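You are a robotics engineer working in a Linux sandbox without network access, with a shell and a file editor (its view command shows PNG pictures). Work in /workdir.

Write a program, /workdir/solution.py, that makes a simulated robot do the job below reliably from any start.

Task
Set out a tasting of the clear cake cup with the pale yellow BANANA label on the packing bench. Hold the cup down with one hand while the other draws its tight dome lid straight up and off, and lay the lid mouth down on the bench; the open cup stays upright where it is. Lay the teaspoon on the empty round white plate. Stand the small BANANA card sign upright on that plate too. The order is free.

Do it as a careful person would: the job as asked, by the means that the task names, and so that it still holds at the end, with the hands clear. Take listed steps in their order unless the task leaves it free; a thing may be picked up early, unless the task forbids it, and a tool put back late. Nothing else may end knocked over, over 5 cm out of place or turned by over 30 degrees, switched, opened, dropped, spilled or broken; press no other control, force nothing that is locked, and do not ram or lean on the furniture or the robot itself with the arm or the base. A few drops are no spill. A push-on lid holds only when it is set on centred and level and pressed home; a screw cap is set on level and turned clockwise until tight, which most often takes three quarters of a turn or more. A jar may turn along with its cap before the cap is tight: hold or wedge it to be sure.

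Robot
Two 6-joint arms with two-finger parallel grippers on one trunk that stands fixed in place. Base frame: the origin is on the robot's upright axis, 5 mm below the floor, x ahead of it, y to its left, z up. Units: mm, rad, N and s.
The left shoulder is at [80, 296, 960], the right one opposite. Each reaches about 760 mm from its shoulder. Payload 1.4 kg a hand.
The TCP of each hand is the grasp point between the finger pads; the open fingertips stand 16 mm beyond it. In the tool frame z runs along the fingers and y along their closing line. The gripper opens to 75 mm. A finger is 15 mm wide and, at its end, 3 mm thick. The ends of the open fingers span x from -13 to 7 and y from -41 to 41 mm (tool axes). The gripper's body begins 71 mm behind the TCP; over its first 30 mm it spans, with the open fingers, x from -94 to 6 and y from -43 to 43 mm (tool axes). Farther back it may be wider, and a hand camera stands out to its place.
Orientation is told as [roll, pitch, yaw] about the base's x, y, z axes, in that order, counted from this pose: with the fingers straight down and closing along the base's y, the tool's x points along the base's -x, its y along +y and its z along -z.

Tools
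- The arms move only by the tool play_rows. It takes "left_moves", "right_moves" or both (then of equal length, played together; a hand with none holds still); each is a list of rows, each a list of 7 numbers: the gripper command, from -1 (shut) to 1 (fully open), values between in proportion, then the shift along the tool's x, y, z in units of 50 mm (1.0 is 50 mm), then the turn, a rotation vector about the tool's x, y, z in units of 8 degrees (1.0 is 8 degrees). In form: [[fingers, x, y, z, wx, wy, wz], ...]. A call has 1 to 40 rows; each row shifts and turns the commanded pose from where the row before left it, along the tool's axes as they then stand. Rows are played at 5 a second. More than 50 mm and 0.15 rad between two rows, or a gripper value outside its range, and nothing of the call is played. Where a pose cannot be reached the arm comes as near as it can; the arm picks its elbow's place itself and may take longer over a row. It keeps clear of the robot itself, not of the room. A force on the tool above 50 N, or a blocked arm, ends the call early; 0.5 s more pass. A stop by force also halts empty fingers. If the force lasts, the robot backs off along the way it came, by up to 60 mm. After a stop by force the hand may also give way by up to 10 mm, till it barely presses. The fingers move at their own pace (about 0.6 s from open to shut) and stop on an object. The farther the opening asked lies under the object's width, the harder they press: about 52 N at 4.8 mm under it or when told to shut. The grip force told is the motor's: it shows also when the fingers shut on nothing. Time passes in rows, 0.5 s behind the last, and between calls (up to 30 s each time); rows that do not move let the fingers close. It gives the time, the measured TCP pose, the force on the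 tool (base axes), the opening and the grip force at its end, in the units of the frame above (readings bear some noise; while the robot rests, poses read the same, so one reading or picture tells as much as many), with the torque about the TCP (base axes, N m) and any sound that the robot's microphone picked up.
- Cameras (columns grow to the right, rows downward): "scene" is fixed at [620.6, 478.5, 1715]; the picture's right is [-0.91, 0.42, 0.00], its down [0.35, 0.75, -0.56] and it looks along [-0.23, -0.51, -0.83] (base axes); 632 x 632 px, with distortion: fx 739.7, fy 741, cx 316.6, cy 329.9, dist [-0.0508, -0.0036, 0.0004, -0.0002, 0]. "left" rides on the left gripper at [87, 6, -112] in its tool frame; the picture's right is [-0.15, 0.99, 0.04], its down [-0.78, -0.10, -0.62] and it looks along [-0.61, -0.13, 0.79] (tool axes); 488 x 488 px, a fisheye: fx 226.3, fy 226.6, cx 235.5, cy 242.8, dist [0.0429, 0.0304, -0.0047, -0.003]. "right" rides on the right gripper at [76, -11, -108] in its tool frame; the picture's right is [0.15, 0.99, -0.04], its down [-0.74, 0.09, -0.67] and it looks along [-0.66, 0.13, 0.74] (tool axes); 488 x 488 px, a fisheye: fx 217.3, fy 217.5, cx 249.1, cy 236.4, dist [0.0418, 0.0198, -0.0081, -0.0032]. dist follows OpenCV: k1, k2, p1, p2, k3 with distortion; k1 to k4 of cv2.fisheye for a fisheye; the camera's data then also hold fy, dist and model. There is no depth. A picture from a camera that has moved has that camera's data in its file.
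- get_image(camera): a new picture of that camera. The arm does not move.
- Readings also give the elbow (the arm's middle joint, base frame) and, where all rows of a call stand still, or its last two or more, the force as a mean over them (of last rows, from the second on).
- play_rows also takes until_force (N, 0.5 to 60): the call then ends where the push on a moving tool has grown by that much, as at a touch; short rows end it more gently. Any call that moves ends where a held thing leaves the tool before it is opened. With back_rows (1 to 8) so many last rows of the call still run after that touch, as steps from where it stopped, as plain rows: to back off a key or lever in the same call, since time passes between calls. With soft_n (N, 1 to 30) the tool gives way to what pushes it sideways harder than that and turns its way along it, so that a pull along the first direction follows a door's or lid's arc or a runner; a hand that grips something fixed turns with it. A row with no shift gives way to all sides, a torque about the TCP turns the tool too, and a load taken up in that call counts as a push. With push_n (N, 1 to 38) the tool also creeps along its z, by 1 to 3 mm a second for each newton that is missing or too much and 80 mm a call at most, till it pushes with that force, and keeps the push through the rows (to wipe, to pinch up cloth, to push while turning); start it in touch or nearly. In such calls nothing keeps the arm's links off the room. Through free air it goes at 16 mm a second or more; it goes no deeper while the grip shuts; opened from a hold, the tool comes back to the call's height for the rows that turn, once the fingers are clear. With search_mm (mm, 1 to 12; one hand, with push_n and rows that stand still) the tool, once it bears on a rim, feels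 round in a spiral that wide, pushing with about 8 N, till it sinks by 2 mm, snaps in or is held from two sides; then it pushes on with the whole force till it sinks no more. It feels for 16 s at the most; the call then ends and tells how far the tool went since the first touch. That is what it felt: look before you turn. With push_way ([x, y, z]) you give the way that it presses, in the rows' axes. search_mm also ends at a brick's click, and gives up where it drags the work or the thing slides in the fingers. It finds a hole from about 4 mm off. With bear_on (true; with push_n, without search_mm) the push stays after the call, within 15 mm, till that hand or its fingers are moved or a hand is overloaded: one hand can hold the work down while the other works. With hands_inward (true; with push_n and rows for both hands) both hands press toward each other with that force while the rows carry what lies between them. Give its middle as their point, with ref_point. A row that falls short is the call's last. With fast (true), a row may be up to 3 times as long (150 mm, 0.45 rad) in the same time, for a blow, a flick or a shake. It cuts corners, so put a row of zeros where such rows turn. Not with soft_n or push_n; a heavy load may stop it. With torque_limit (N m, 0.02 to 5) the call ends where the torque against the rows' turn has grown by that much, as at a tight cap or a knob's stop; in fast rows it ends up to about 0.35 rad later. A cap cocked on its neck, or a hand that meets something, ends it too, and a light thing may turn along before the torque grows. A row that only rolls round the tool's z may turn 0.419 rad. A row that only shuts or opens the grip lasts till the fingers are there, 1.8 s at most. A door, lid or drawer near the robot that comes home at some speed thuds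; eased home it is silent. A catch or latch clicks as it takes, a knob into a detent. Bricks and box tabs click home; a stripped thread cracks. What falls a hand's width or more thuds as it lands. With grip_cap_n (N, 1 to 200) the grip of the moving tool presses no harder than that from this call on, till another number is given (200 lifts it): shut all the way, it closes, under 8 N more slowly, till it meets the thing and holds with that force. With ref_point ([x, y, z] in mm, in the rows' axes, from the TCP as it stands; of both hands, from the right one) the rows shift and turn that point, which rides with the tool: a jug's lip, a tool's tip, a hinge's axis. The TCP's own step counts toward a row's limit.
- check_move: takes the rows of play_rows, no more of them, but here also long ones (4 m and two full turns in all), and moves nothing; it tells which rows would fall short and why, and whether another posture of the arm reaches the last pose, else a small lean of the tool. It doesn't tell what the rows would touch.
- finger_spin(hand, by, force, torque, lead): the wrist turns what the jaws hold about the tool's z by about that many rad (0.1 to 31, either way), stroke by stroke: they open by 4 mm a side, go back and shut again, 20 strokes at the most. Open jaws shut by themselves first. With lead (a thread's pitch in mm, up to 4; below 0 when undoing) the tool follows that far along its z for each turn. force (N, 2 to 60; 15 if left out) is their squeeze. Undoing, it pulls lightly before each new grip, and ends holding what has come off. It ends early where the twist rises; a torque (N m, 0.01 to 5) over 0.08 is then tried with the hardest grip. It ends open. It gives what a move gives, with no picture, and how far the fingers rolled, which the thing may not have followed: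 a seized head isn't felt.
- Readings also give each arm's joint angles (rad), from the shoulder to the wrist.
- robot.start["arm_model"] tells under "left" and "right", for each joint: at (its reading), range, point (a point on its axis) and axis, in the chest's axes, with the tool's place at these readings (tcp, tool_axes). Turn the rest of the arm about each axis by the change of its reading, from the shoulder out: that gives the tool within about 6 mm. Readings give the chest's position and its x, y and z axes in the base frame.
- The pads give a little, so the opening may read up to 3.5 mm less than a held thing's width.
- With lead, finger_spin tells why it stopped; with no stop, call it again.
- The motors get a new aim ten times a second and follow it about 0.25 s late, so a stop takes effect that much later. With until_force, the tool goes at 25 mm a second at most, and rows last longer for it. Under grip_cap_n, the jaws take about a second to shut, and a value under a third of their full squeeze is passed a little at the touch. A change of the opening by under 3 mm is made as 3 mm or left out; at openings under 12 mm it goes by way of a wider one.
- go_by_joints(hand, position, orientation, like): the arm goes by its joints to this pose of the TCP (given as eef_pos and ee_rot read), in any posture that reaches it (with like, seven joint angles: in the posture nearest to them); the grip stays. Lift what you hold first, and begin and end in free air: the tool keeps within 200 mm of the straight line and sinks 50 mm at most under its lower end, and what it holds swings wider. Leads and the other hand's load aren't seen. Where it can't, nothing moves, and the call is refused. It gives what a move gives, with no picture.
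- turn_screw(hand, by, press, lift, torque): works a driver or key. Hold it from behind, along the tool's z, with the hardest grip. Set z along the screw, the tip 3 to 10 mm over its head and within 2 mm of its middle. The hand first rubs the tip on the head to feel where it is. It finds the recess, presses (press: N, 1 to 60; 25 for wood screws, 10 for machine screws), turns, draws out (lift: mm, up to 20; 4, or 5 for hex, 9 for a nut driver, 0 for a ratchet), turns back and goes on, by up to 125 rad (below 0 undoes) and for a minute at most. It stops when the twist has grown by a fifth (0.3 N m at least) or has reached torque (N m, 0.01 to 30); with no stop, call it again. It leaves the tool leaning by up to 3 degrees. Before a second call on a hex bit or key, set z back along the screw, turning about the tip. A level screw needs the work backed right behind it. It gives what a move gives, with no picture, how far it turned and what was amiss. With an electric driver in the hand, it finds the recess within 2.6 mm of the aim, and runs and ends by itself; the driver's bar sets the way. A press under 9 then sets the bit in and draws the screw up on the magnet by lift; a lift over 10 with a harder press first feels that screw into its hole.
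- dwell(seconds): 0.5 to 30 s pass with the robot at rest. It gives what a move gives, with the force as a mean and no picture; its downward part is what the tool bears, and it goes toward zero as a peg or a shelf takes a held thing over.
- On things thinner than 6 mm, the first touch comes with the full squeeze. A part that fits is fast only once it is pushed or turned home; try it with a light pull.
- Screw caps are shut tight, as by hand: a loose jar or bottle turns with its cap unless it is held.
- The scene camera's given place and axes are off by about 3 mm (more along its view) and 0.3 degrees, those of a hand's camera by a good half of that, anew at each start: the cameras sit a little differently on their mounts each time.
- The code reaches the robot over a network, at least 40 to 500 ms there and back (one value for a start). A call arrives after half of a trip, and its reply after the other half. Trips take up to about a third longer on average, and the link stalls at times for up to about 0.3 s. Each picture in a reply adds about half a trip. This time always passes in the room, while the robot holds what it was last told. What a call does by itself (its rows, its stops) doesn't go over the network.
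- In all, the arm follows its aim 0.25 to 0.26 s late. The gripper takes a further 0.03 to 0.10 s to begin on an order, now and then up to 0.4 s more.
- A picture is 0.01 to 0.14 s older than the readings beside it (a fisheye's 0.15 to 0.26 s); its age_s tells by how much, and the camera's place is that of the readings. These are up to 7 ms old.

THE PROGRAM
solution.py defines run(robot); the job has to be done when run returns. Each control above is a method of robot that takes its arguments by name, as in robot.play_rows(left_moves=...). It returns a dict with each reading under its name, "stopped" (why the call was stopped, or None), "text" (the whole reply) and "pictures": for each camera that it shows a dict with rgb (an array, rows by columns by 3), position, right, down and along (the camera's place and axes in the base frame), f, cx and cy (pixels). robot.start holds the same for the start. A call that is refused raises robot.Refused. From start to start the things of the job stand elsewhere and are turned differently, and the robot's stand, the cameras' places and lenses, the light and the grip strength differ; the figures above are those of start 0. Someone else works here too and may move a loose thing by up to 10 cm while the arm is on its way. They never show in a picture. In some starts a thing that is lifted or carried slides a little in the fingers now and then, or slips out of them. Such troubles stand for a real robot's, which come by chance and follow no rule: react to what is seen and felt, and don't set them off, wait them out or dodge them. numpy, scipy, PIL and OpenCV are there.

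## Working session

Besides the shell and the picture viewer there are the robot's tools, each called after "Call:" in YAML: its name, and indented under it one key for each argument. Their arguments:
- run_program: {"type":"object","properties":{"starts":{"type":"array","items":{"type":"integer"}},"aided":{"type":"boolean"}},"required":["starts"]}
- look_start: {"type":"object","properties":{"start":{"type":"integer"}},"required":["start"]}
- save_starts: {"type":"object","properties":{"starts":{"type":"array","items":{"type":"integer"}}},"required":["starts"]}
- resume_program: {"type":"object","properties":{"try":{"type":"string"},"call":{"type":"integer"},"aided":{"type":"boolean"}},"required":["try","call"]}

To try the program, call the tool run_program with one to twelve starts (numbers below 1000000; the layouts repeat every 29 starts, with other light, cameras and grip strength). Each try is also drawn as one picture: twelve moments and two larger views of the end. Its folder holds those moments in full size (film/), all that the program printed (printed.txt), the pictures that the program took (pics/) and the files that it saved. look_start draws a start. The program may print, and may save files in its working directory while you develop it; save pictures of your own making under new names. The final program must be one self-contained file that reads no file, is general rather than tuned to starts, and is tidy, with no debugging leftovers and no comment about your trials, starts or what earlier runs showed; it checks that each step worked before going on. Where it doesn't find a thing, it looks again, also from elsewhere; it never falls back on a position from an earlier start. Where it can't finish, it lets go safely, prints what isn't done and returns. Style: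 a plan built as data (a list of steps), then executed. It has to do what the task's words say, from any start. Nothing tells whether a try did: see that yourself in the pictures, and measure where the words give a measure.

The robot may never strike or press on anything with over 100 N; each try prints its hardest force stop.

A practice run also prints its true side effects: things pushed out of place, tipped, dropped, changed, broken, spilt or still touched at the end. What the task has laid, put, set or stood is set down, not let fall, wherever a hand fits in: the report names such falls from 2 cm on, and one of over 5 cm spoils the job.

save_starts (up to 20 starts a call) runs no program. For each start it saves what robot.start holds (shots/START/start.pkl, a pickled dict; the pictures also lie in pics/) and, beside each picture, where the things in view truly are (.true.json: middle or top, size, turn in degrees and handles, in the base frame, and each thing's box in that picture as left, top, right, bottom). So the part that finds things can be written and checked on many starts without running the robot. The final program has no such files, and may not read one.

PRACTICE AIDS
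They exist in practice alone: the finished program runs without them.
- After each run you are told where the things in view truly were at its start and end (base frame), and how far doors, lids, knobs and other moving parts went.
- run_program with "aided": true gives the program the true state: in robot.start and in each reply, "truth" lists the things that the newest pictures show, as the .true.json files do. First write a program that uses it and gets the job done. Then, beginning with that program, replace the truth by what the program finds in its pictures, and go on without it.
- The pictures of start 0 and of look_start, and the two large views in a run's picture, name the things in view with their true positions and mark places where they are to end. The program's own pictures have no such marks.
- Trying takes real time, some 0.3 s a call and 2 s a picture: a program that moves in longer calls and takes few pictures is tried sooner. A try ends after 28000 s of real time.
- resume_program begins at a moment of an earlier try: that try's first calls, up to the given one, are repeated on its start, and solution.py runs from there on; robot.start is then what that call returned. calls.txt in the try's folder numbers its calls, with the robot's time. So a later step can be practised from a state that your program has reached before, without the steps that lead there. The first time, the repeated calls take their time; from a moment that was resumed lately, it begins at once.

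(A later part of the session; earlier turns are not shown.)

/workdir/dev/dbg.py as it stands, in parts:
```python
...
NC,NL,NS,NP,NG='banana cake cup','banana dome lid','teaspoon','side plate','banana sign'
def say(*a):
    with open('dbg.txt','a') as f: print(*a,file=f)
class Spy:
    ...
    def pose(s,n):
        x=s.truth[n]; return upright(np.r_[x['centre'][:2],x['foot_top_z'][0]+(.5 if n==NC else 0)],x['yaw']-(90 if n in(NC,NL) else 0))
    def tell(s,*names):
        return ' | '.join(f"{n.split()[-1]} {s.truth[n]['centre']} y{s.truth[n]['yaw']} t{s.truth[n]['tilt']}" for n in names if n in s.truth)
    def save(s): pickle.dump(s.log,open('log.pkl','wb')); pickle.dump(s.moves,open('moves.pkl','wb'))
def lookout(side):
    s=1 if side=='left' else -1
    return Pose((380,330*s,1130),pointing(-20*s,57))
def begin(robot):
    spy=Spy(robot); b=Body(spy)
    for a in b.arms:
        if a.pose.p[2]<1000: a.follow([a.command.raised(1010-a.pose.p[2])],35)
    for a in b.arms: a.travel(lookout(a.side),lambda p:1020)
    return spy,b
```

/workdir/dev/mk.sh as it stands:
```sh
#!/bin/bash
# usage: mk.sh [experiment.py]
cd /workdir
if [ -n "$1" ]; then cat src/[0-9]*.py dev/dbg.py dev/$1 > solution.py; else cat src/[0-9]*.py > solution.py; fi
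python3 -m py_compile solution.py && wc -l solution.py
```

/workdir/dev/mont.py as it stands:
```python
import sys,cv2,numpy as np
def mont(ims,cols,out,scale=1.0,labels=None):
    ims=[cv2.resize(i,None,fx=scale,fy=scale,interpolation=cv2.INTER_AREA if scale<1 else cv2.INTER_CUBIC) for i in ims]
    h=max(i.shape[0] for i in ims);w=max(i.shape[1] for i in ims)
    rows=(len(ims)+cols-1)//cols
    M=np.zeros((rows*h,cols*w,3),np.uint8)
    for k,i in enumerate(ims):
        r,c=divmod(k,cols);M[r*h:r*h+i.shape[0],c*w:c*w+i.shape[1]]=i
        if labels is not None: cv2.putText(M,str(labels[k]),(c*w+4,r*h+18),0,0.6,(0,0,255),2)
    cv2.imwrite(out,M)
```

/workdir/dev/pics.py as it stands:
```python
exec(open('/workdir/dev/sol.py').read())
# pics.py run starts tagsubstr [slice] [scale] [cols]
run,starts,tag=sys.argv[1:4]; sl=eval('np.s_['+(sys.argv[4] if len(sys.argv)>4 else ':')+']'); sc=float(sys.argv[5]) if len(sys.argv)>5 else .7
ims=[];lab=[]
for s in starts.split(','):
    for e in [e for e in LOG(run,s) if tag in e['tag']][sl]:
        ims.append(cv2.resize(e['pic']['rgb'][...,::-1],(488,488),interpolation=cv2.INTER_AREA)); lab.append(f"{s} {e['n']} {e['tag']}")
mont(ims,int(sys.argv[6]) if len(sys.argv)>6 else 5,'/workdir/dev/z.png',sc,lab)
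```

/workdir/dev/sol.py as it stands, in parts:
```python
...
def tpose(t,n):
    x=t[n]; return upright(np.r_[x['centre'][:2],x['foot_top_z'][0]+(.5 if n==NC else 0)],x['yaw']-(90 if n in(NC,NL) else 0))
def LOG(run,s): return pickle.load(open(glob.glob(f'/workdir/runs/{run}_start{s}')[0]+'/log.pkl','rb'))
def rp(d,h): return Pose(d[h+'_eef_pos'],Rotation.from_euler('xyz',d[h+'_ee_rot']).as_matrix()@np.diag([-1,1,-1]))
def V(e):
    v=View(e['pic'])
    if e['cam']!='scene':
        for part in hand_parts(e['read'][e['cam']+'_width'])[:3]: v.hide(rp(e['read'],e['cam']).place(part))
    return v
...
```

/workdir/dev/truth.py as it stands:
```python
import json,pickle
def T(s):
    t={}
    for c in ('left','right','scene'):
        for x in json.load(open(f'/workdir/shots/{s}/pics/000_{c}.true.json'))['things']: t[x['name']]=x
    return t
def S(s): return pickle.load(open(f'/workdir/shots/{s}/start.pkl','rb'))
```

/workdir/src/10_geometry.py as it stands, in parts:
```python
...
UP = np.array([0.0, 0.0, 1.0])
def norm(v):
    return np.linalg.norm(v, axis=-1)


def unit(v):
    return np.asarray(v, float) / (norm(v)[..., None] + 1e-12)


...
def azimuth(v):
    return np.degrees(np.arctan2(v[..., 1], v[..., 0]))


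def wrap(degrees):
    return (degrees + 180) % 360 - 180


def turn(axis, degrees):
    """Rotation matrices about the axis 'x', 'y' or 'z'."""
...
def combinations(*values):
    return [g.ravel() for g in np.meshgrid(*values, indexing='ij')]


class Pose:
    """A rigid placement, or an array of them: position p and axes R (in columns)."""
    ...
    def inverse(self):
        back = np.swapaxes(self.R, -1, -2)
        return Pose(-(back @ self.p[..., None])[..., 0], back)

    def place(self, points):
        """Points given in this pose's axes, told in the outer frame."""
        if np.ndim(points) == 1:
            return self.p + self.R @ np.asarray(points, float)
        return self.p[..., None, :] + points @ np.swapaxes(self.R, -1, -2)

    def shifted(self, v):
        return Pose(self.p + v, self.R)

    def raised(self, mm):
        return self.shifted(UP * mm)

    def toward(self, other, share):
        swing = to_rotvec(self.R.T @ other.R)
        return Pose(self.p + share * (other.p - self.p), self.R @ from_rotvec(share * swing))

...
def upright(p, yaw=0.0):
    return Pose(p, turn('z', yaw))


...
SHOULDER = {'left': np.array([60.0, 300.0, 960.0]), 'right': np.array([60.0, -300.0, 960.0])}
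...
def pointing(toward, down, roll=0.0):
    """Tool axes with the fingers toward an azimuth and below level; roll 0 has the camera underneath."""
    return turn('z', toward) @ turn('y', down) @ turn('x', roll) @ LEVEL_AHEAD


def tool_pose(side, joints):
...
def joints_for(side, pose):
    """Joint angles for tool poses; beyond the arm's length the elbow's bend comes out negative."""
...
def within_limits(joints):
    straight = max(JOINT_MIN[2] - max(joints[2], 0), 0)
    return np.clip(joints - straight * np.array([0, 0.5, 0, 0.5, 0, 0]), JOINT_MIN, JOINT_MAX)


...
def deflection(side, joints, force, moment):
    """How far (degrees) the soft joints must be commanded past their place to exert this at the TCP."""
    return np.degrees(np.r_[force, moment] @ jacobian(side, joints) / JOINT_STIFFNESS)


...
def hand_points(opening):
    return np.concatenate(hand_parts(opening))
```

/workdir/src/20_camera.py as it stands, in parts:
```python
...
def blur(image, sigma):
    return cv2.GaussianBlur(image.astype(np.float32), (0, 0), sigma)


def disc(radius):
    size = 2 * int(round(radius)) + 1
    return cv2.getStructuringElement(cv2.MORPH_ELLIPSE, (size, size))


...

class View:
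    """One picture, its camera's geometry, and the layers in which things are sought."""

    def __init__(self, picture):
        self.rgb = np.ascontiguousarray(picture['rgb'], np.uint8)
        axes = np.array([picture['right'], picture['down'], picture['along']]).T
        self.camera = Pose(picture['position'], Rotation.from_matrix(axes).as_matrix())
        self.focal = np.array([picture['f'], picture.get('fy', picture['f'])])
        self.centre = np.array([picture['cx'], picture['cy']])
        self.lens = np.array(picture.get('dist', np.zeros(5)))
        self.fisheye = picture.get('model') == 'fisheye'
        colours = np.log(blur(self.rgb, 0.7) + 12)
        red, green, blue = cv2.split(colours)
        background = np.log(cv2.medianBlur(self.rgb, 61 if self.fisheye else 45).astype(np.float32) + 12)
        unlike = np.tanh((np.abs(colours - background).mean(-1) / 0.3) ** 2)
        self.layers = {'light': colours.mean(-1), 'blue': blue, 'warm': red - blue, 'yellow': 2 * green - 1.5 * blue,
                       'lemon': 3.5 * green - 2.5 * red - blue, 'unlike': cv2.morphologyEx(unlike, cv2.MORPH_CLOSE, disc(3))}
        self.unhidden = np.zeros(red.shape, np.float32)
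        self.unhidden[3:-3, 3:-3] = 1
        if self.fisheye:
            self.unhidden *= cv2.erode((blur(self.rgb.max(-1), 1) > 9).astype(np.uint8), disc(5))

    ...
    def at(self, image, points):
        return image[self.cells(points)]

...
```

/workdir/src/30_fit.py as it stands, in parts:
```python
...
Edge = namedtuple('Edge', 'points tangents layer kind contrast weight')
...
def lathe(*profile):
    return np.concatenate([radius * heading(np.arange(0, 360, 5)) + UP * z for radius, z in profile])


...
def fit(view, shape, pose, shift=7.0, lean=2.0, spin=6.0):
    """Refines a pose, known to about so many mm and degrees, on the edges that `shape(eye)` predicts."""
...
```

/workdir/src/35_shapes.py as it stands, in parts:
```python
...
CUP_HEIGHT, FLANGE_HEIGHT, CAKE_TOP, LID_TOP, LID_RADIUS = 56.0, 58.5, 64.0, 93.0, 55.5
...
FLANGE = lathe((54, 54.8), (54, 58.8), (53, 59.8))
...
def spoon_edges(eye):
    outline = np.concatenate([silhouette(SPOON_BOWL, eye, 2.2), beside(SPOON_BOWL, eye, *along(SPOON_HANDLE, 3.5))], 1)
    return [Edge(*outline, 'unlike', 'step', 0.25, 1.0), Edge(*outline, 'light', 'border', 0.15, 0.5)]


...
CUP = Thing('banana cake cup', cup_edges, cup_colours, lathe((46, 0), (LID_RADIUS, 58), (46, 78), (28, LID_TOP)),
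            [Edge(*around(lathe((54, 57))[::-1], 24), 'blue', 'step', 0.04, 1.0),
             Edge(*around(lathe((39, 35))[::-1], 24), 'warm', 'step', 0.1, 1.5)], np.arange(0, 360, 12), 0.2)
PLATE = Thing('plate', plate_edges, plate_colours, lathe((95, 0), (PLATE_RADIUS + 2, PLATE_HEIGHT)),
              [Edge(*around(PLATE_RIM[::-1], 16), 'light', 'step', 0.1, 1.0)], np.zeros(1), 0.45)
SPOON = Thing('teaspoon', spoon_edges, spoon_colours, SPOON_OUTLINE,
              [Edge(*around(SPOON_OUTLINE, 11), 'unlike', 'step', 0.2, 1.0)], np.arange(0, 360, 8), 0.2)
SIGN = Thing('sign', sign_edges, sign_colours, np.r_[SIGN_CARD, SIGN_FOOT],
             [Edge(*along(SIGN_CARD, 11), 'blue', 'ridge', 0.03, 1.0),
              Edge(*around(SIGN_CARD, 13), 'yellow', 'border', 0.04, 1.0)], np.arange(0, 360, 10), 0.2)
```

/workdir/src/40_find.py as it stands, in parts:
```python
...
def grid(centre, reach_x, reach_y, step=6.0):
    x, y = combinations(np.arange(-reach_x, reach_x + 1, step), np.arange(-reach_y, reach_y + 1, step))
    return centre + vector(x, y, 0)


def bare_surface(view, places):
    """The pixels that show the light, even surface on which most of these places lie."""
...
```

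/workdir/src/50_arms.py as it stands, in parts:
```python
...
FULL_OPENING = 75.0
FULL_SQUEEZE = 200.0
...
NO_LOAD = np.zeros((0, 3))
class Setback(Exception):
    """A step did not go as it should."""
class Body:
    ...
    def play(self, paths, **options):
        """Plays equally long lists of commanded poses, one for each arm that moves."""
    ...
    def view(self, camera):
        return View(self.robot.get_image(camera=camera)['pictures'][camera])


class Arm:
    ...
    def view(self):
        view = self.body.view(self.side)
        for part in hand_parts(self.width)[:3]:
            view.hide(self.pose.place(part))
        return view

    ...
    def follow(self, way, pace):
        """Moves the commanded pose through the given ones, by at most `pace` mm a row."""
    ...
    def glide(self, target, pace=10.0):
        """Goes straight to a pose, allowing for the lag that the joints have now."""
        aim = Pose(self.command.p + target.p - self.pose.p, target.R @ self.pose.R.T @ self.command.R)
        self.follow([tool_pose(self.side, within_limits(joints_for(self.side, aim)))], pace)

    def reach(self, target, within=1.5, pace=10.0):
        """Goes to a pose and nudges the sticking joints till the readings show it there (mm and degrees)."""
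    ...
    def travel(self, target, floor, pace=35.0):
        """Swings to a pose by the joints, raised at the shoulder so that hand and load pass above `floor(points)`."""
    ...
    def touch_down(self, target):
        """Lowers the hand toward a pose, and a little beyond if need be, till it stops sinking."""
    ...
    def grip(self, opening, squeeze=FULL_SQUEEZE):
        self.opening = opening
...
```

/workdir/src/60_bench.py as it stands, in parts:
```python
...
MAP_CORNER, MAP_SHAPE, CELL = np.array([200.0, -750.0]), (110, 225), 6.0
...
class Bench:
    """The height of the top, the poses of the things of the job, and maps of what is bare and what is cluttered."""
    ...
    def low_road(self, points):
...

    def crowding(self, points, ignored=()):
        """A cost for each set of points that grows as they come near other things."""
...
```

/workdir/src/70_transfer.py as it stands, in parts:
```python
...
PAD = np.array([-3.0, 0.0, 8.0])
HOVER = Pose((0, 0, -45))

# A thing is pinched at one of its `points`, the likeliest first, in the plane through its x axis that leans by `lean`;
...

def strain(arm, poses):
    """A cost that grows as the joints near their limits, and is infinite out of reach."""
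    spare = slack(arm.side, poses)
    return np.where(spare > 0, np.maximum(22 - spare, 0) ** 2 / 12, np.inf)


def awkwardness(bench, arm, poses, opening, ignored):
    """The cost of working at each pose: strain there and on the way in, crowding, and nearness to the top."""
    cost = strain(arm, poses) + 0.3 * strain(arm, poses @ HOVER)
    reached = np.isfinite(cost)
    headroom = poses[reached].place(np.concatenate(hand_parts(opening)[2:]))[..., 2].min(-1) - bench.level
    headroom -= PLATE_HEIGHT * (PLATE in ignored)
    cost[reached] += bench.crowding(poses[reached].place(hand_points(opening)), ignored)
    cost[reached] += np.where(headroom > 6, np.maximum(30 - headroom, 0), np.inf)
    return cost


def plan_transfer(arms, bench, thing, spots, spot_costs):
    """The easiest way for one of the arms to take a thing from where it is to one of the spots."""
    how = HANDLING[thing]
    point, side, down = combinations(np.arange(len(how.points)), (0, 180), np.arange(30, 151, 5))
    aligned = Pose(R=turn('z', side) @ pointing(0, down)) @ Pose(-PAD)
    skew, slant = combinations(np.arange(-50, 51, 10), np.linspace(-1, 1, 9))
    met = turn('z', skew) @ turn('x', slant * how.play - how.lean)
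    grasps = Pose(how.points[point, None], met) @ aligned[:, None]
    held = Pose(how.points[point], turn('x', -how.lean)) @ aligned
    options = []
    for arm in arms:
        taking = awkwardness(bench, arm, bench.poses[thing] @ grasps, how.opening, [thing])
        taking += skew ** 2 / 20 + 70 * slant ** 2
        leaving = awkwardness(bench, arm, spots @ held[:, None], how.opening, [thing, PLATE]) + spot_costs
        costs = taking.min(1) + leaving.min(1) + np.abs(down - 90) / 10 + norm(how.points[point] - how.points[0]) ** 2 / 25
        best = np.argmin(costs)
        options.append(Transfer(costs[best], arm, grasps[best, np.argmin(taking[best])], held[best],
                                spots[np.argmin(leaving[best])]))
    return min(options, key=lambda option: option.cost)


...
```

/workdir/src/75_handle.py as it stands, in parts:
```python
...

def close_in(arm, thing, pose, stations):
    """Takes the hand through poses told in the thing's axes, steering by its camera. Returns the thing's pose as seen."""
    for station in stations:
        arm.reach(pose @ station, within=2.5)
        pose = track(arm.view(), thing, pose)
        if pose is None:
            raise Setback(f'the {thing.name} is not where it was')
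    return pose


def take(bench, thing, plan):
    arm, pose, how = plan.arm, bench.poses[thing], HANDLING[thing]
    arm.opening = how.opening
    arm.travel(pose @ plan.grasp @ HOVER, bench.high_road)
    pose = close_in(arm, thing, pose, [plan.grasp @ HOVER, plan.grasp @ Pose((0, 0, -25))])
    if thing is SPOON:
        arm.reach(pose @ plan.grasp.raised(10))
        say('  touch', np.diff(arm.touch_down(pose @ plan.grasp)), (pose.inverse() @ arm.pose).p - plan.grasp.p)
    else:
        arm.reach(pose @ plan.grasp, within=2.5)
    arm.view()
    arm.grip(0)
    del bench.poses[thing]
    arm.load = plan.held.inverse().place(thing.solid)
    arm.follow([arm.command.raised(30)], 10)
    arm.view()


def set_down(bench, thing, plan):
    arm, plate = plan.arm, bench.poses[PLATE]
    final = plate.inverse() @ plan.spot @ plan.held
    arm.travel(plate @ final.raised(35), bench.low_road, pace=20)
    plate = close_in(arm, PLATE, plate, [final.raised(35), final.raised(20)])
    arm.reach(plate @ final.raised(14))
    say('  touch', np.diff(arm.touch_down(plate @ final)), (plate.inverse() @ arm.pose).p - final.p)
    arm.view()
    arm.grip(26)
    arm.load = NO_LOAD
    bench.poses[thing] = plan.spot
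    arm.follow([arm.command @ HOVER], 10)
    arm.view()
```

View /workdir/dev/z.png

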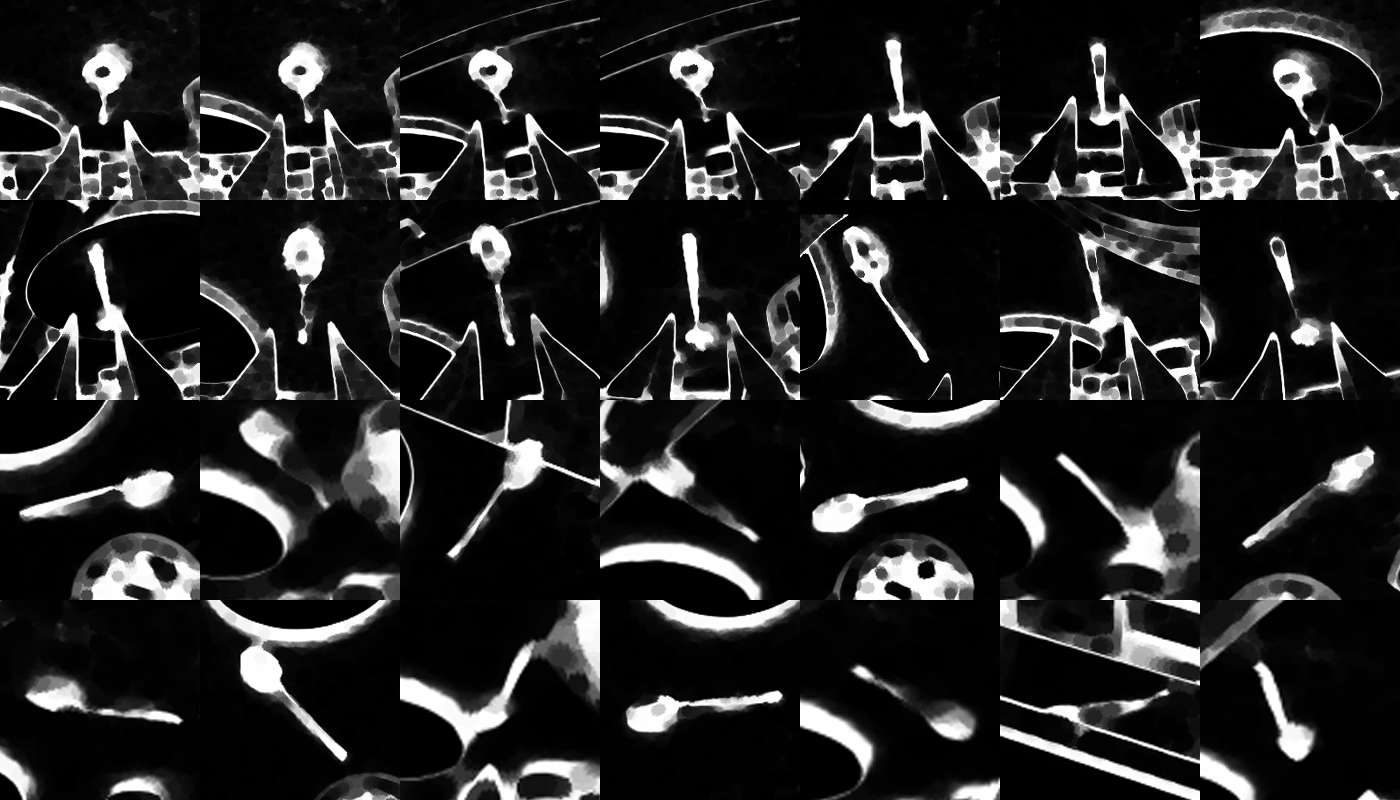

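```bash
cd /workdir; python3 - <<'E'
p='src/20_camera.py'; s=open(p).read()
a=s.index("        colours = np.log(blur"); b=s.index("        self.unhidden = np.zeros")
s=s[:a]+"        self.layers = picture_layers(self.rgb)\n"+s[b:].replace("np.zeros(red.shape,","np.zeros(self.rgb.shape[:2],")
s=s.replace("class View:",'''def picture_layers(rgb):
    colours = np.log(blur(rgb, 0.7) + 12)
    light, (red, green, blue) = colours.mean(-1), cv2.split(colours)
    background = np.log(cv2.medianBlur(rgb, 53).astype(np.float32) + 12)
    unlike = np.tanh((np.abs(colours - background).mean(-1) / 0.3) ** 2)
    busy = np.tanh((cv2.morphologyEx(blur(light, 0.6), cv2.MORPH_GRADIENT, disc(1)) / 0.25) ** 2)
    return {'light': light, 'blue': blue, 'warm': red - blue, 'yellow': 2 * green - 1.5 * blue,
            'lemon': 3.5 * green - 2.5 * red - blue, 'unlike': cv2.morphologyEx(unlike, cv2.MORPH_CLOSE, disc(3)),
            'busy': cv2.erode(cv2.dilate(busy, disc(4)), disc(5))}


class View:''')
open(p,'w').write(s)
p='src/35_shapes.py'; s=open(p).read()
s=s.replace("""    return [Edge(*outline, 'unlike', 'step', 0.25, 1.0), Edge(*outline, 'light', 'border', 0.15, 0.5)]""","""    return [Edge(*outline, 'unlike', 'step', 0.25, 0.5), Edge(*outline, 'busy', 'step', 0.25, 0.6),
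            Edge(*outline, 'light', 'border', 0.15, 0.4)]""")
open(p,'w').write(s)
p='src/70_transfer.py'; s=open(p).read()
s=s.replace("HOVER = Pose((0, 0, -45))\n","")
s=s.replace("def strain(",'''def short_of(poses, mm):
    """The poses from which the hand comes down to these, halfway between straight down and along its fingers."""
    return poses.shifted(mm * unit(UP - poses.R[..., 2]))


def strain(''')
s=s.replace("poses @ HOVER","short_of(poses, 60)").replace("np.abs(down - 90) / 10","(down - 90) ** 2 / 80")
open(p,'w').write(s)
p='src/75_handle.py'; s=open(p).read()
s=s.replace("pose @ plan.grasp @ HOVER","pose @ short_of(plan.grasp, 65)").replace("[plan.grasp @ HOVER, plan.grasp @ Pose((0, 0, -25))]","[short_of(plan.grasp, 65), short_of(plan.grasp, 35)]").replace("arm.command @ HOVER","short_of(arm.command, 75)")
open(p,'w').write(s)
E
cat > src/80_lid.py <<'E'


# ---------------------------------------------------------------- opening the cup

FACET = 36  # the cup's wall and the lid's flange have ten flats, one of them under the label
LID_SKIRT = 54.8
LID_DROOP = 12.0
Opening = namedtuple('Opening', 'cost holder hold puller pinch slide')


def pinch_at(puller, height, down):
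    """The hand at the near edge of a lid, one finger under its flange and one on it."""
    return Pose((-64, 0, height), pointing(0, down, 90 if puller.side == 'left' else -90)) @ Pose((3, 0, 0))


def way_of(pose):
    return unit(pose.R[..., 2] * (1, 1, 0))


def backed(pose, back, up=0.0):
    return pose.shifted(UP * up - way_of(pose) * back)


def plan_opening(holder, puller, bench):
    """Where to hold the cup's wall and pinch the flange, and how far to slide the cup first if it is out of reach."""
    cup = bench.poses[CUP]
    corner, skew, down, lean = combinations(np.arange(FACET / 2, 360, FACET), (-10, -5, 0, 5, 10),
                                            (40, 45, 50, 55), np.arange(-20, 21, 5))
    holds = upright((0, 0, 0), corner + skew) @ Pose((-25, 0, 35), turn('x', lean) @ pointing(0, down, 180)) @ Pose((-7, 0, -16))
    hold_costs = 3 * np.abs(skew) + 2 * np.abs(lean) + 0.5 * np.abs(down - 45)
    hold_costs = hold_costs + np.where(holds.place(hand_points(FULL_OPENING))[..., 2].min(1) > 2, 0, np.inf)
    hold_costs += 0.3 * (strain(holder, cup @ holds) + strain(holder, cup @ backed(holds, 30)))
    hold_costs += bench.crowding((cup @ holds).place(hand_points(FULL_OPENING)), [CUP])
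    flat, off = combinations(np.arange(0, 360, FACET), (-12, -6, 0, 6, 12))
    pinches = upright((0, 0, 0), flat + off) @ pinch_at(puller, FLANGE_HEIGHT, 1)
    apart = np.abs(wrap((flat + off) - (corner + skew)[:, None]))
    options = []
    for distance in (0, 20, 40, 60, 90, 120):
        slide = distance * unit((SHOULDER[puller.side] - cup.p) * (1, 1, 0))
        moved = cup.shifted(slide)
        pinch_costs = 1.5 * np.abs(off) + strain(puller, moved @ pinches)
        pinch_costs += 0.5 * bench.crowding((moved @ pinches).place(hand_points(20)), [CUP])
        costs = (hold_costs + 0.1 * strain(holder, moved @ holds))[:, None] + pinch_costs
        costs += np.where(apart >= 80, 0.4 * np.abs(apart - 90), np.inf)
        costs += (distance > 0) * (15 + distance / 3 + bench.crowding(moved.place(CUP.solid), [CUP]))
        i, j = np.unravel_index(np.argmin(costs), costs.shape)
        options.append(Opening(costs[i, j], holder, holds[i], puller, pinches[j], slide))
    return min(options, key=lambda option: option.cost)


def spot_for_lid(puller, bench):
    """A bare place near the cup, turned the way that the hand should come."""
    room = cv2.distanceTransform(bench.bare.astype(np.uint8), cv2.DIST_L2, 5) * CELL
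    places, room = bench.places[::2, ::2], room[::2, ::2]
    roomy = room > 0.5 * LID_RADIUS
    places, room = places[roomy], room[roomy]
    costs = np.maximum(LID_RADIUS + 35 - room, 0) ** 2 / 8 + norm(places - bench.poses[CUP].p) / 6
    costs += bench.crowding(places[:, None] + lathe((LID_RADIUS, 0), (LID_RADIUS / 2, 0))[::4])
    spots = upright(places[:, None], azimuth(places - SHOULDER[puller.side])[:, None] + np.arange(-45, 46, 15))
    costs = costs[:, None] + sum(strain(puller, spots @ pinch_at(puller, height, down)) for height, down in ((46, 10), (25, 35)))
    reached = np.isfinite(costs)
    if not reached.any():
        raise Setback('there is no bare place for the lid within reach')
    spots = spots[reached]
    return spots[np.argmin(costs[reached] + bench.crowding((spots @ pinch_at(puller, 20, 20)).place(hand_points(20))))]


def hold_cup(bench, plan):
    arm, cup = plan.holder, bench.poses[CUP]
    arm.opening = FULL_OPENING
    arm.travel(cup @ backed(plan.hold, 50, 35), bench.high_road)
    cup = close_in(arm, CUP, cup, [backed(plan.hold, *offset) for offset in ((50, 35), (25, 5), (10, 0))])
    cup = close_in(arm, CUP, cup, [backed(plan.hold, 3), plan.hold], within=1.2)
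    for squeeze in (4, 30, FULL_SQUEEZE):
        arm.grip(0, squeeze)


def pinch_flange(bench, plan):
    arm, cup = plan.puller, bench.poses[CUP]
    arm.opening = 22
    arm.travel(cup @ backed(plan.pinch, 45, 35), bench.high_road)
    cup = close_in(arm, CUP, cup, [backed(plan.pinch, *offset) for offset in ((45, 35), (22, 3), (10, 0))])
    cup = close_in(arm, CUP, cup, [plan.pinch], within=1.2)
    for squeeze in (5, FULL_SQUEEZE):
        arm.grip(0, squeeze)
    return cup


def draw_lid(body, plan):
    """Presses the cup down and draws the flange up ever harder, each wrist bracing against the other's leverage."""
    holder, puller = plan.holder, plan.puller
    at_rest = {arm: joints_for(arm.side, arm.command) for arm in body.arms}
    for pull in np.arange(0, 28, 1.5):
        leverage = min(45 * pull, 600)
        loads = {holder: (-UP * (12 + 0.8 * pull), np.cross(way_of(puller.pose), UP) * leverage),
                 puller: (UP * pull, np.cross(UP, way_of(holder.pose)) * leverage)}
        aims = {arm: tool_pose(arm.side, within_limits(joints + deflection(arm.side, joints, *loads[arm])))
                for arm, joints in at_rest.items()}
        body.play({arm: [arm.command.toward(aim, share) for share in (1 / 3, 2 / 3, 1)] for arm, aim in aims.items()})
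        if body.readings.get('heard'):
            break
    holder.follow([tool_pose(holder.side, at_rest[holder])], 12)
    return pull


def lay_lid(bench, arm, spot):
    arm.load = (pinch_at(arm, FLANGE_HEIGHT, -LID_DROOP)).inverse().place(FLANGE[::6])
    arm.travel(spot @ pinch_at(arm, 70, 10), lambda points: bench.low_road(points) - 15, pace=15)
    arm.reach(spot @ pinch_at(arm, 62, 10), within=3)
    arm.reach(spot @ pinch_at(arm, 43, 10), within=3)
    arm.view()
    arm.grip(15)
    arm.view()
    arm.load = NO_LOAD
    arm.glide(spot @ pinch_at(arm, 28, 22), pace=4)
    arm.view()
    say('  touch', np.diff(arm.touch_down(spot @ pinch_at(arm, 17, 22))))
    arm.view()
    arm.glide(spot @ backed(pinch_at(arm, 24, 35), 4), pace=6)
    arm.view()
    arm.follow([backed(arm.command, 25, 5), backed(arm.command, 45, 70)], 8)
    arm.view()
E
sed -i 's/def close_in(arm, thing, pose, stations):/def close_in(arm, thing, pose, stations, within=2.5):/; s/arm.reach(pose @ station, within=2.5)/arm.reach(pose @ station, within)/' src/75_handle.py
cat > dev/g5.py <<'E'
def run(robot):
    spy,b=begin(robot); b.left.view(); b.right.view()
    try: work(spy,b)
    except Setback as e: say('SETBACK',e)
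    spy.save()
def work(spy,b):
    v=b.view('scene')
    bench=Bench(); bench.level=spy.pose(NP).p[2]
    bench.poses={CUP:spy.pose(NC),PLATE:upright(spy.pose(NP).p),SPOON:spy.pose(NS),SIGN:spy.pose(NG)}
    bench.bare=v.at(bare_surface(v,grid(np.array([530,-50,bench.level]),230,570))*v.unhidden,bench.places)
    plan=plan_opening(b.left,b.right,bench); L,R=b.arms; cup=bench.poses[CUP]
    say('cost %.0f'%plan.cost,'slide',plan.slide,joints_for('left',cup@plan.hold),joints_for('right',cup.shifted(plan.slide)@plan.pinch))
    spot=spot_for_lid(R,bench); say('spot',spot.p,spot.yaw)
    spy.tag='hold'; hold_cup(bench,plan); say('hold',L.width,spy.tell(NC))
    home=L.pose
    if plan.slide.any():
        L.reach(home.shifted(plan.slide),3,5); bench.poses[CUP]=cup.shifted(plan.slide)
    spy.tag='pinch'; seen=pinch_flange(bench,plan); say('pinch',R.width,spy.tell(NC)); at=R.pose
    spy.tag='pull'; P=draw_lid(b,plan); R.view(); say('pull',P,R.pose.p-at.p,L.width,R.width,spy.tell(NC,NL))
    R.reach(at.raised(45),4)
    spy.tag='lay'; lay_lid(bench,R,spot.raised(seen.p[2]-bench.level))
    for e in spy.log[-6:]: t=e['truth'][NL]; say('   ',t['centre'],t['tilt'],t['foot_top_z'][0]-bench.level,e['read']['right_eef_pos'][2]-bench.level)
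    if plan.slide.any(): L.reach(home,3,5)
    L.grip(75); L.follow([backed(L.command,15,3),backed(L.command,50,45)],8); spy.tag='end'; L.view()
    for a in b.arms: a.travel(lookout(a.side),bench.high_road)
    b.view('scene'); L.view(); R.view(); say(spy.tell(NC,NL))
E
dev/mk.sh g5.py
```

```text
1100 solution.py
```

Call:
run_program:
  starts: [2,14]
  aided: true

```text
start 2: the program ran to its end; ended at 110 s after 88 calls; force stops 0; side effects: the hand isn't clear of cup banana; picture: runs/014_start2/film.png
truly, at the start (base frame, mm): banana cake cup middle [551.0, 234.0, 919.0], turned -87.0 degrees; teaspoon middle [553.0, 118.0, 898.0], turned 5.0 degrees; side plate middle [495.0, -54.0, 901.0], turned 11.0 degrees; banana sign middle [556.0, -291.0, 916.0], turned 32.0 degrees; small banana cake middle [551.0, 234.0, 925.0], turned -59.0 degrees; banana dome lid middle [551.0, 234.0, 966.0], turned -87.0 degrees; right bench cupboard door middle [405.0, -398.0, 501.0], turned to 0.0 degrees (shut 0.0, open 108.0); spare silk sunflower middle [725.0, -303.0, 942.0], turned 89.0 degrees; bud pot middle [722.0, -303.0, 917.0], turned 90.0 degrees; left bench cupboard door middle [410.0, 169.0, 501.0], turned to 0.0 degrees (shut 0.0, open 108.0); cream jug middle [683.0, -131.0, 941.0], turned 129.0 degrees; glass of glaze middle [661.0, 70.0, 934.0], turned 116.0 degrees
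truly, at the end (base frame, mm): banana cake cup middle [565.0, 206.0, 919.0], turned -95.0 degrees; teaspoon middle [553.0, 118.0, 898.0], turned 5.0 degrees; side plate middle [495.0, -54.0, 901.0], turned 11.0 degrees; banana sign middle [556.0, -291.0, 916.0], turned 32.0 degrees; small banana cake middle [565.0, 208.0, 925.0], turned -66.0 degrees; banana dome lid middle [565.0, 206.0, 966.0], turned -95.0 degrees; glass of glaze middle [661.0, 70.0, 934.0], turned 116.0 degrees; microwave door middle [810.0, 287.0, 1032.0], turned to 0.0 degrees (shut 0.0, open 100.0); microwave timer dial middle [780.0, 58.0, 988.0], turned to 0.0 degrees (shut 0.0, open 300.0); microwave power dial middle [780.0, 58.0, 1086.0], turned to 180.0 degrees (shut 0.0, open 180.0); cream jug middle [683.0, -131.0, 941.0], turned 129.0 degrees; microwave turntable middle [975.0, 277.0, 940.0], turned to 0.0 degrees (shut 0.0, open 90.0)
truly, parts that move: right bench cupboard door turns from 0 (shut) to 108 (open) degrees: 0 at the start, 0 to 0 on the way, 0 at the end; left bench cupboard door turns from 0 (shut) to 108 (open) degrees: 0 at the start, 0 to 0 on the way, 0 at the end; microwave door turns from 0 (shut) to 100 (open) degrees: 0 at the start, 0 to 0 on the way, 0 at the end; microwave timer dial turns from 0 (shut) to 300 (open) degrees: 0 at the start, 0 to 0 on the way, 0 at the end; microwave power dial turns from 0 (shut) to 180 (open) degrees: 180 at the start, 180 to 180 on the way, 180 at the end; microwave turntable turns from 0 (shut) to 90 (open) degrees: 0 at the start, 0 to 0 on the way, 0 at the end

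start 14: the program ran to its end; ended at 177 s after 133 calls; force stops 0; side effects: none; picture: runs/014_start14/film.png
truly, at the start (base frame, mm): banana cake cup middle [626.0, 349.0, 931.0], turned -108.0 degrees; teaspoon middle [573.0, 223.0, 910.0], turned -176.0 degrees; side plate middle [591.0, 19.0, 913.0], turned 95.0 degrees; banana sign middle [554.0, -268.0, 928.0], turned -118.0 degrees; right bench cupboard door middle [492.0, -317.0, 513.0], turned to 0.0 degrees (shut 0.0, open 108.0); spare silk sunflower middle [812.0, -222.0, 954.0], turned 89.0 degrees; bud pot middle [809.0, -222.0, 929.0], turned 90.0 degrees; small banana cake middle [626.0, 349.0, 937.0], turned -80.0 degrees; carrot cake cup middle [774.0, -501.0, 931.0], turned -39.0 degrees; banana dome lid middle [626.0, 349.0, 978.0], turned -108.0 degrees; small carrot cake middle [774.0, -501.0, 937.0], turned -112.0 degrees; carrot dome lid middle [774.0, -501.0, 978.0], turned -39.0 degrees
truly, at the end (base frame, mm): banana cake cup middle [653.0, 326.0, 931.0], turned -125.0 degrees; teaspoon middle [573.0, 224.0, 910.0], turned -176.0 degrees; side plate middle [591.0, 19.0, 913.0], turned 95.0 degrees; banana sign middle [554.0, -268.0, 928.0], turned -118.0 degrees; banana dome lid middle [653.0, 326.0, 978.0], turned -125.0 degrees; small banana cake middle [653.0, 327.0, 937.0], turned -97.0 degrees
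truly, parts that move: right bench cupboard door turns from 0 (shut) to 108 (open) degrees: 0 at the start, 0 to 0 on the way, 0 at the end; microwave door turns from 0 (shut) to 100 (open) degrees: 0 at the start, 0 to 0 on the way, 0 at the end; microwave timer dial turns from 0 (shut) to 300 (open) degrees: 0 at the start, 0 to 0 on the way, 0 at the end; microwave power dial turns from 0 (shut) to 180 (open) degrees: 180 at the start, 180 to 180 on the way, 180 at the end
```

```bash
cd /workdir; for s in 2 14; do echo "== $s"; cat runs/014_start$s/dbg.txt; done
```

```text
== 2
cost 39 slide [-0. -0.  0.] [ 13.8  50.8  44.   70.7 -41.  -75.8] [ 64.5  77.8  26.1 -25.9 -55.5 -88.5]
spot [ 596. -438.  891.] 0.5620398578521133
hold 0.7 cup [562.0, 206.0, 919.0] y-94.0 t0
   ! 62 None [('right hand out of reach, approached as far as the arm can', 'row 21 (row 21: the arm would meet the other arm; short by 6.0 mm and 0.0 rad)')]
pinch 0.0 cup [565.0, 206.0, 919.0] y-95.0 t0
   ! 88 stopped in row 3 (left hand): the arm was blocked (hand on something outside); the commanded pose is now the measured one [('stops so far', 1), ('stopped in row 3 (left hand)', 'the arm was blocked (hand on something outside); the commanded pose is now the measured one')]
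SETBACK a move was stopped: stopped in row 3 (left hand): the arm was blocked (hand on something outside); the commanded pose is now the measured one
== 14
cost 99 slide [-26.3 -30.1   0. ] [ 24.4  62.1  23.2  72.4 -44.6 -95.1] [ 50.9  73.   33.2 -29.1   3.1 -90.1]
spot [ 656. -174.  903.] 11.937098829162673
hold 0.4 cup [636.0, 321.0, 931.0] y-107.0 t0
pinch 0.0 cup [636.0, 321.0, 931.0] y-107.0 t0
pull 27.0 [ -94.2 -108.1  376.5] 0.4 0.0 cup [636.0, 321.0, 931.0] y-107.0 t0 | lid [636.0, 321.0, 978.0] y-107.0 t0
  touch [-0.4  1.5 -3.3 -0.9 -0.5  0.2 -0.1]
    [636.0, 321.0, 978.0] 0 56.0 49.10000000000002
    [636.0, 321.0, 978.0] 0 56.0 49.10000000000002
    [636.0, 321.0, 978.0] 0 56.0 18.299999999999955
    [636.0, 321.0, 978.0] 0 56.0 14.799999999999955
    [636.0, 321.0, 978.0] 0 56.0 18.200000000000045
    [636.0, 321.0, 978.0] 0 56.0 79.79999999999995
   ! 127 None [('left hand out of reach, approached as far as the arm can', 'row 5 (row 5: joint 4 at its end (1 is at the shoulder); short by 9.0 mm and 0.0 rad)')]
cup [653.0, 326.0, 931.0] y-125.0 t0 | lid [653.0, 326.0, 978.0] y-125.0 t0
```

```bash
cd /workdir; python3 dev/pics.py 014 2,14 hold
```

```text
(no output)
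```

View /workdir/dev/z.png

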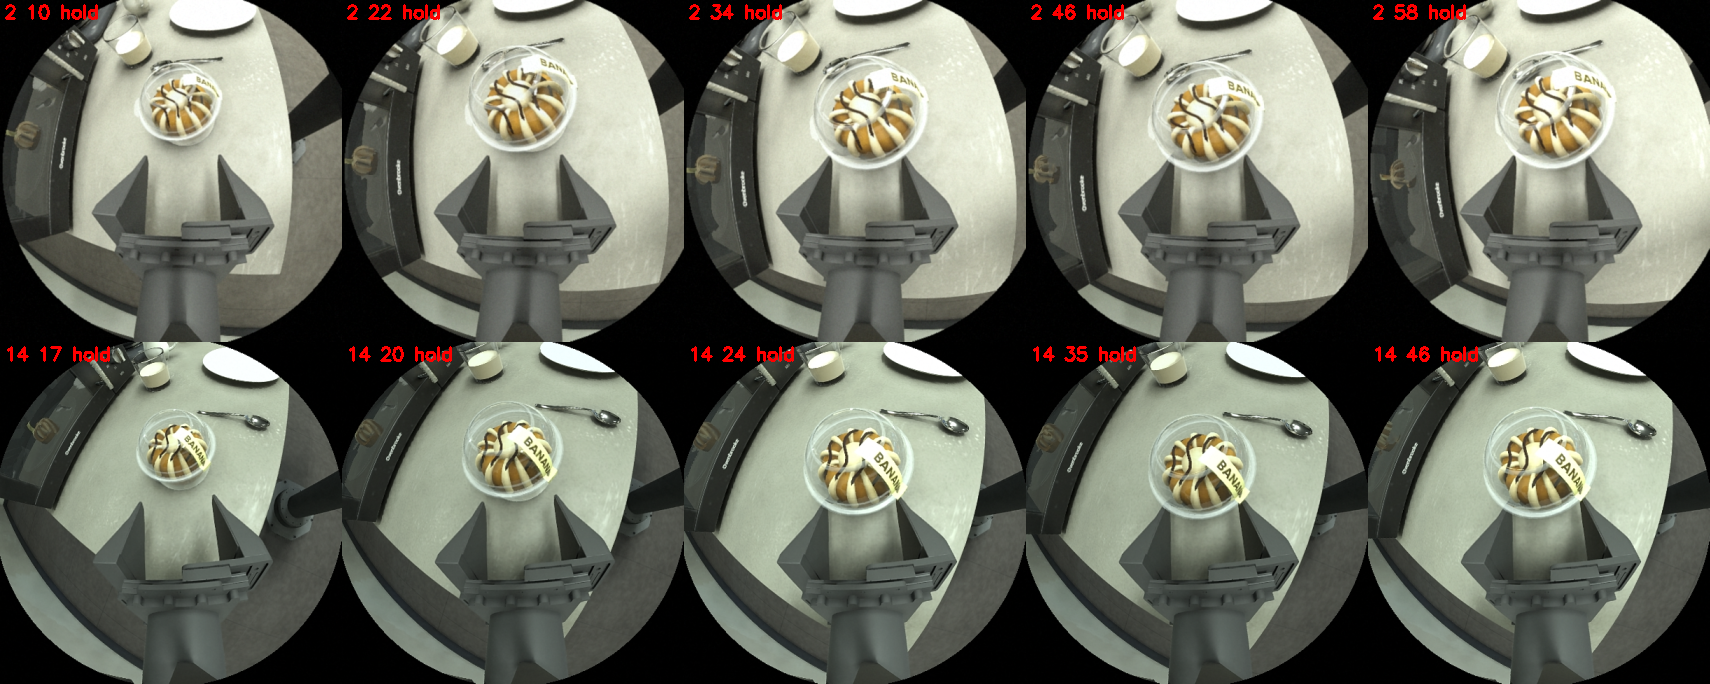

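```bash
cd /workdir; cat runs/012_start0/dbg.txt | cut -c1-200 | head -12; cat runs/012_start5/dbg.txt | cut -c1-200 | head -12; cat runs/011_start2/dbg.txt | cut -c1-200 | head -12; python3 - <<'E'
exec(open('/workdir/dev/sol.py').read())
for s in (2,14):
    M=pickle.load(open(f'/workdir/runs/014_start{s}/moves.pkl','rb'))
    print([(k['grip_cap_n'],r['left_width']) for k,r in M if 'grip_cap_n' in k and 'left_moves' in k])
    for e in [e for e in LOG('014',s) if e['tag']=='hold']:
        v=V(e); f=fit(v,cup_edges,tpose(e['truth'],NC)); rel=f.pose.inverse()@rp(e['read'],'left')@Pose((7,0,16)); a=azimuth(rel.R[:,2]); rel=upright((0,0,0),-a)@rel
        print('%.2f'%f.quality,'az %.0f'%a,rel.p,rel.R[:,1]*57,rel.R[:,2]*57)
E
```

```text
plan 0.0 az 126 dn 45 tau 0 th 90 off 0 [  14.4   22.7   90.6   38.8  -43.2 -110.3] [ 62.9  52.9  74.1 -49.6 -33.9 -89.3]
  left 25 n 1 miss [-3.7  1.9 -0.7] [-0.7 -0.   0.6] q0.42 cup [512.0, 226.0, 933.0] y-97.0 t0
  left 10 n 5 miss [ 0.8 -3.9 -4.2] [-0.6 -1.1  0.9] q0.41 cup [512.0, 226.0, 933.0] y-97.0 t0
  left 3 n 5 miss [-0.1 -0.7 -1.3] [ 0.1 -0.4  0.2] q0.38 cup [512.0, 226.0, 933.0] y-97.0 t0
  left 0 n 3 miss [-0.2  0.6  1.2] [ 0.3  1.7 -1.2] q0.39 cup [512.0, 225.0, 933.0] y-97.0 t0
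  w 72.2
  w 69.5
  w 68.8
  right 22 n 2 miss [-1.7  4.   2.7] [-0.2 -0.1 -0.4] q0.43 cup [513.0, 224.0, 933.0] y-100.0 t0
  right 10 n 1 miss [-1.2  1.9  1.4] [-0.2  0.1 -1.8] q0.50 cup [513.0, 224.0, 933.0] y-100.0 t0
  right 0 n 1 miss [-1.2  1.8  0.5] [-0.2 -0.3 -1.4] q0.47 cup [513.0, 224.0, 933.0] y-100.0 t0
  w 12.0
plan 35.0 az 126 dn 55 tau -15 th 90 off 0 [   8.8   44.6   50.4   72.2  -37.7 -113.6] [ 57.   55.   70.6 -48.3 -29.  -89.4]
  left 25 n 3 miss [-2.1 -1.4 -3.5] [-1.4 -2.3  3. ] q0.41 cup [563.0, 204.0, 929.0] y-98.0 t0
  left 10 n 1 miss [-1.2  2.5 -0.7] [-0.6  1.7 -1.9] q0.35 cup [563.0, 204.0, 929.0] y-98.0 t0
  left 3 n 3 miss [ 1.2 -0.6 -3.6] [-0.3  0.3 -0.8] q0.39 cup [563.0, 204.0, 929.0] y-98.0 t0
  left 0 n 3 miss [-2.5 -0.2  0.3] [-0.1 -0.2 -1.1] q0.39 cup [564.0, 204.0, 929.0] y-98.0 t0
  w 72.7
  w 66.9
  w 66.0
  right 22 n 3 miss [-0.2  0.8  0.2] [-0.7  1.2 -0.9] q0.47 cup [567.0, 201.0, 929.0] y-103.0 t1
  right 10 n 2 miss [-3.4 -3.4 -1.3] [ 0.5 -0.5  2.3] q0.45 cup [567.0, 201.0, 929.0] y-103.0 t1
  right 0 n 6 miss [1.  1.5 1.2] [-0.3 -0.3 -1. ] q0.48 cup [567.0, 201.0, 929.0] y-103.0 t1
  w 12.1
trav cmd [0. 0. 0.] err [-3.27  0.54  6.71] [21.77 51.8  34.89 74.6  98.72 25.38] 10.5
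hold cmd [0. 0. 0.] err [-3.27  0.94  5.81] [21.77 51.91 34.78 74.6  98.78 25.38] 11.5
hold cmd [0. 0. 0.] err [-3.27  0.94  5.81] [21.77 51.91 34.78 74.6  98.78 25.38] 12.5
hold cmd [0. 0. 0.] err [-3.27  0.94  5.81] [21.77 51.91 34.78 74.6  98.78 25.38] 13.5
hold cmd [0. 0. 0.] err [-3.27  0.94  5.81] [21.77 51.91 34.78 74.6  98.78 25.38] 14.4
step cmd [ 0.   0.  -1.5] err [-3.27  1.34  2.51] [21.72 52.02 35.58 74.2  98.78 25.38] 15.4
step cmd [ 0.  0. -3.] err [-2.07  0.64  1.61] [21.77 52.31 35.18 74.08 98.78 25.38] 16.4
step cmd [ 0.   0.  -4.5] err [-1.67  0.44  1.41] [21.77 52.31 35.18 74.03 98.78 25.38] 17.4
step cmd [ 0.  0. -6.] err [-0.87  0.44  0.81] [21.72 52.31 35.29 73.8  98.78 25.38] 18.4
step cmd [ 0.   0.  -7.5] err [-1.07  0.34 -2.59] [21.77 52.43 35.98 73.28 98.78 25.38] 19.4
step cmd [ 0.  0. -9.] err [-1.47  0.04 -6.39] [21.77 52.43 36.78 72.82 98.78 25.38] 20.4
step cmd [  0.    0.  -10.5] err [-0.97  0.44 -7.19] [21.72 52.43 37.01 72.48 98.78 25.38] 21.3
[(4, 0.7), (30, 0.7), (200.0, 0.7)]
0.39 az 111 [-73.9   4.2  74.1] [-10.3 -55.2  -9.6] [ 38.9  -0.  -41.7]
0.30 az 94 [-50.8  15.7  36.4] [-15.8 -53.1 -13.6] [ 37.2  -0.  -43.2]
0.34 az 94 [-33.5  17.5  35.2] [-16.5 -52.7 -14.1] [ 37.   -0.  -43.3]
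0.31 az 97 [-32.9   9.8  35.5] [-14.4 -53.6 -13. ] [ 38.2   0.  -42.3]
0.31 az 103 [-31.9  22.   30.8] [-20.2 -50.5 -17. ] [ 36.7  -0.  -43.6]
[(4, 0.4), (30, 0.4), (200.0, 0.4), (200.0, 74.9)]
0.42 az 147 [-80.2   8.9  71.6] [ -7.  -56.   -7.8] [ 42.5   0.  -38. ]
0.35 az 144 [-52.1   2.6  38.9] [ -6.4 -56.3  -6.5] [ 40.7   0.  -40. ]
0.34 az 144 [-33.5   4.2  32.9] [ -5.6 -56.4  -5.9] [ 41.4   0.  -39.1]
0.37 az 145 [-30.7   5.3  37.6] [ -6.8 -56.1  -7.1] [ 41.2  -0.  -39.4]
0.36 az 143 [-31.4   2.   29.7] [ -6.  -56.3  -6.2] [ 40.7  -0.  -39.9]
```

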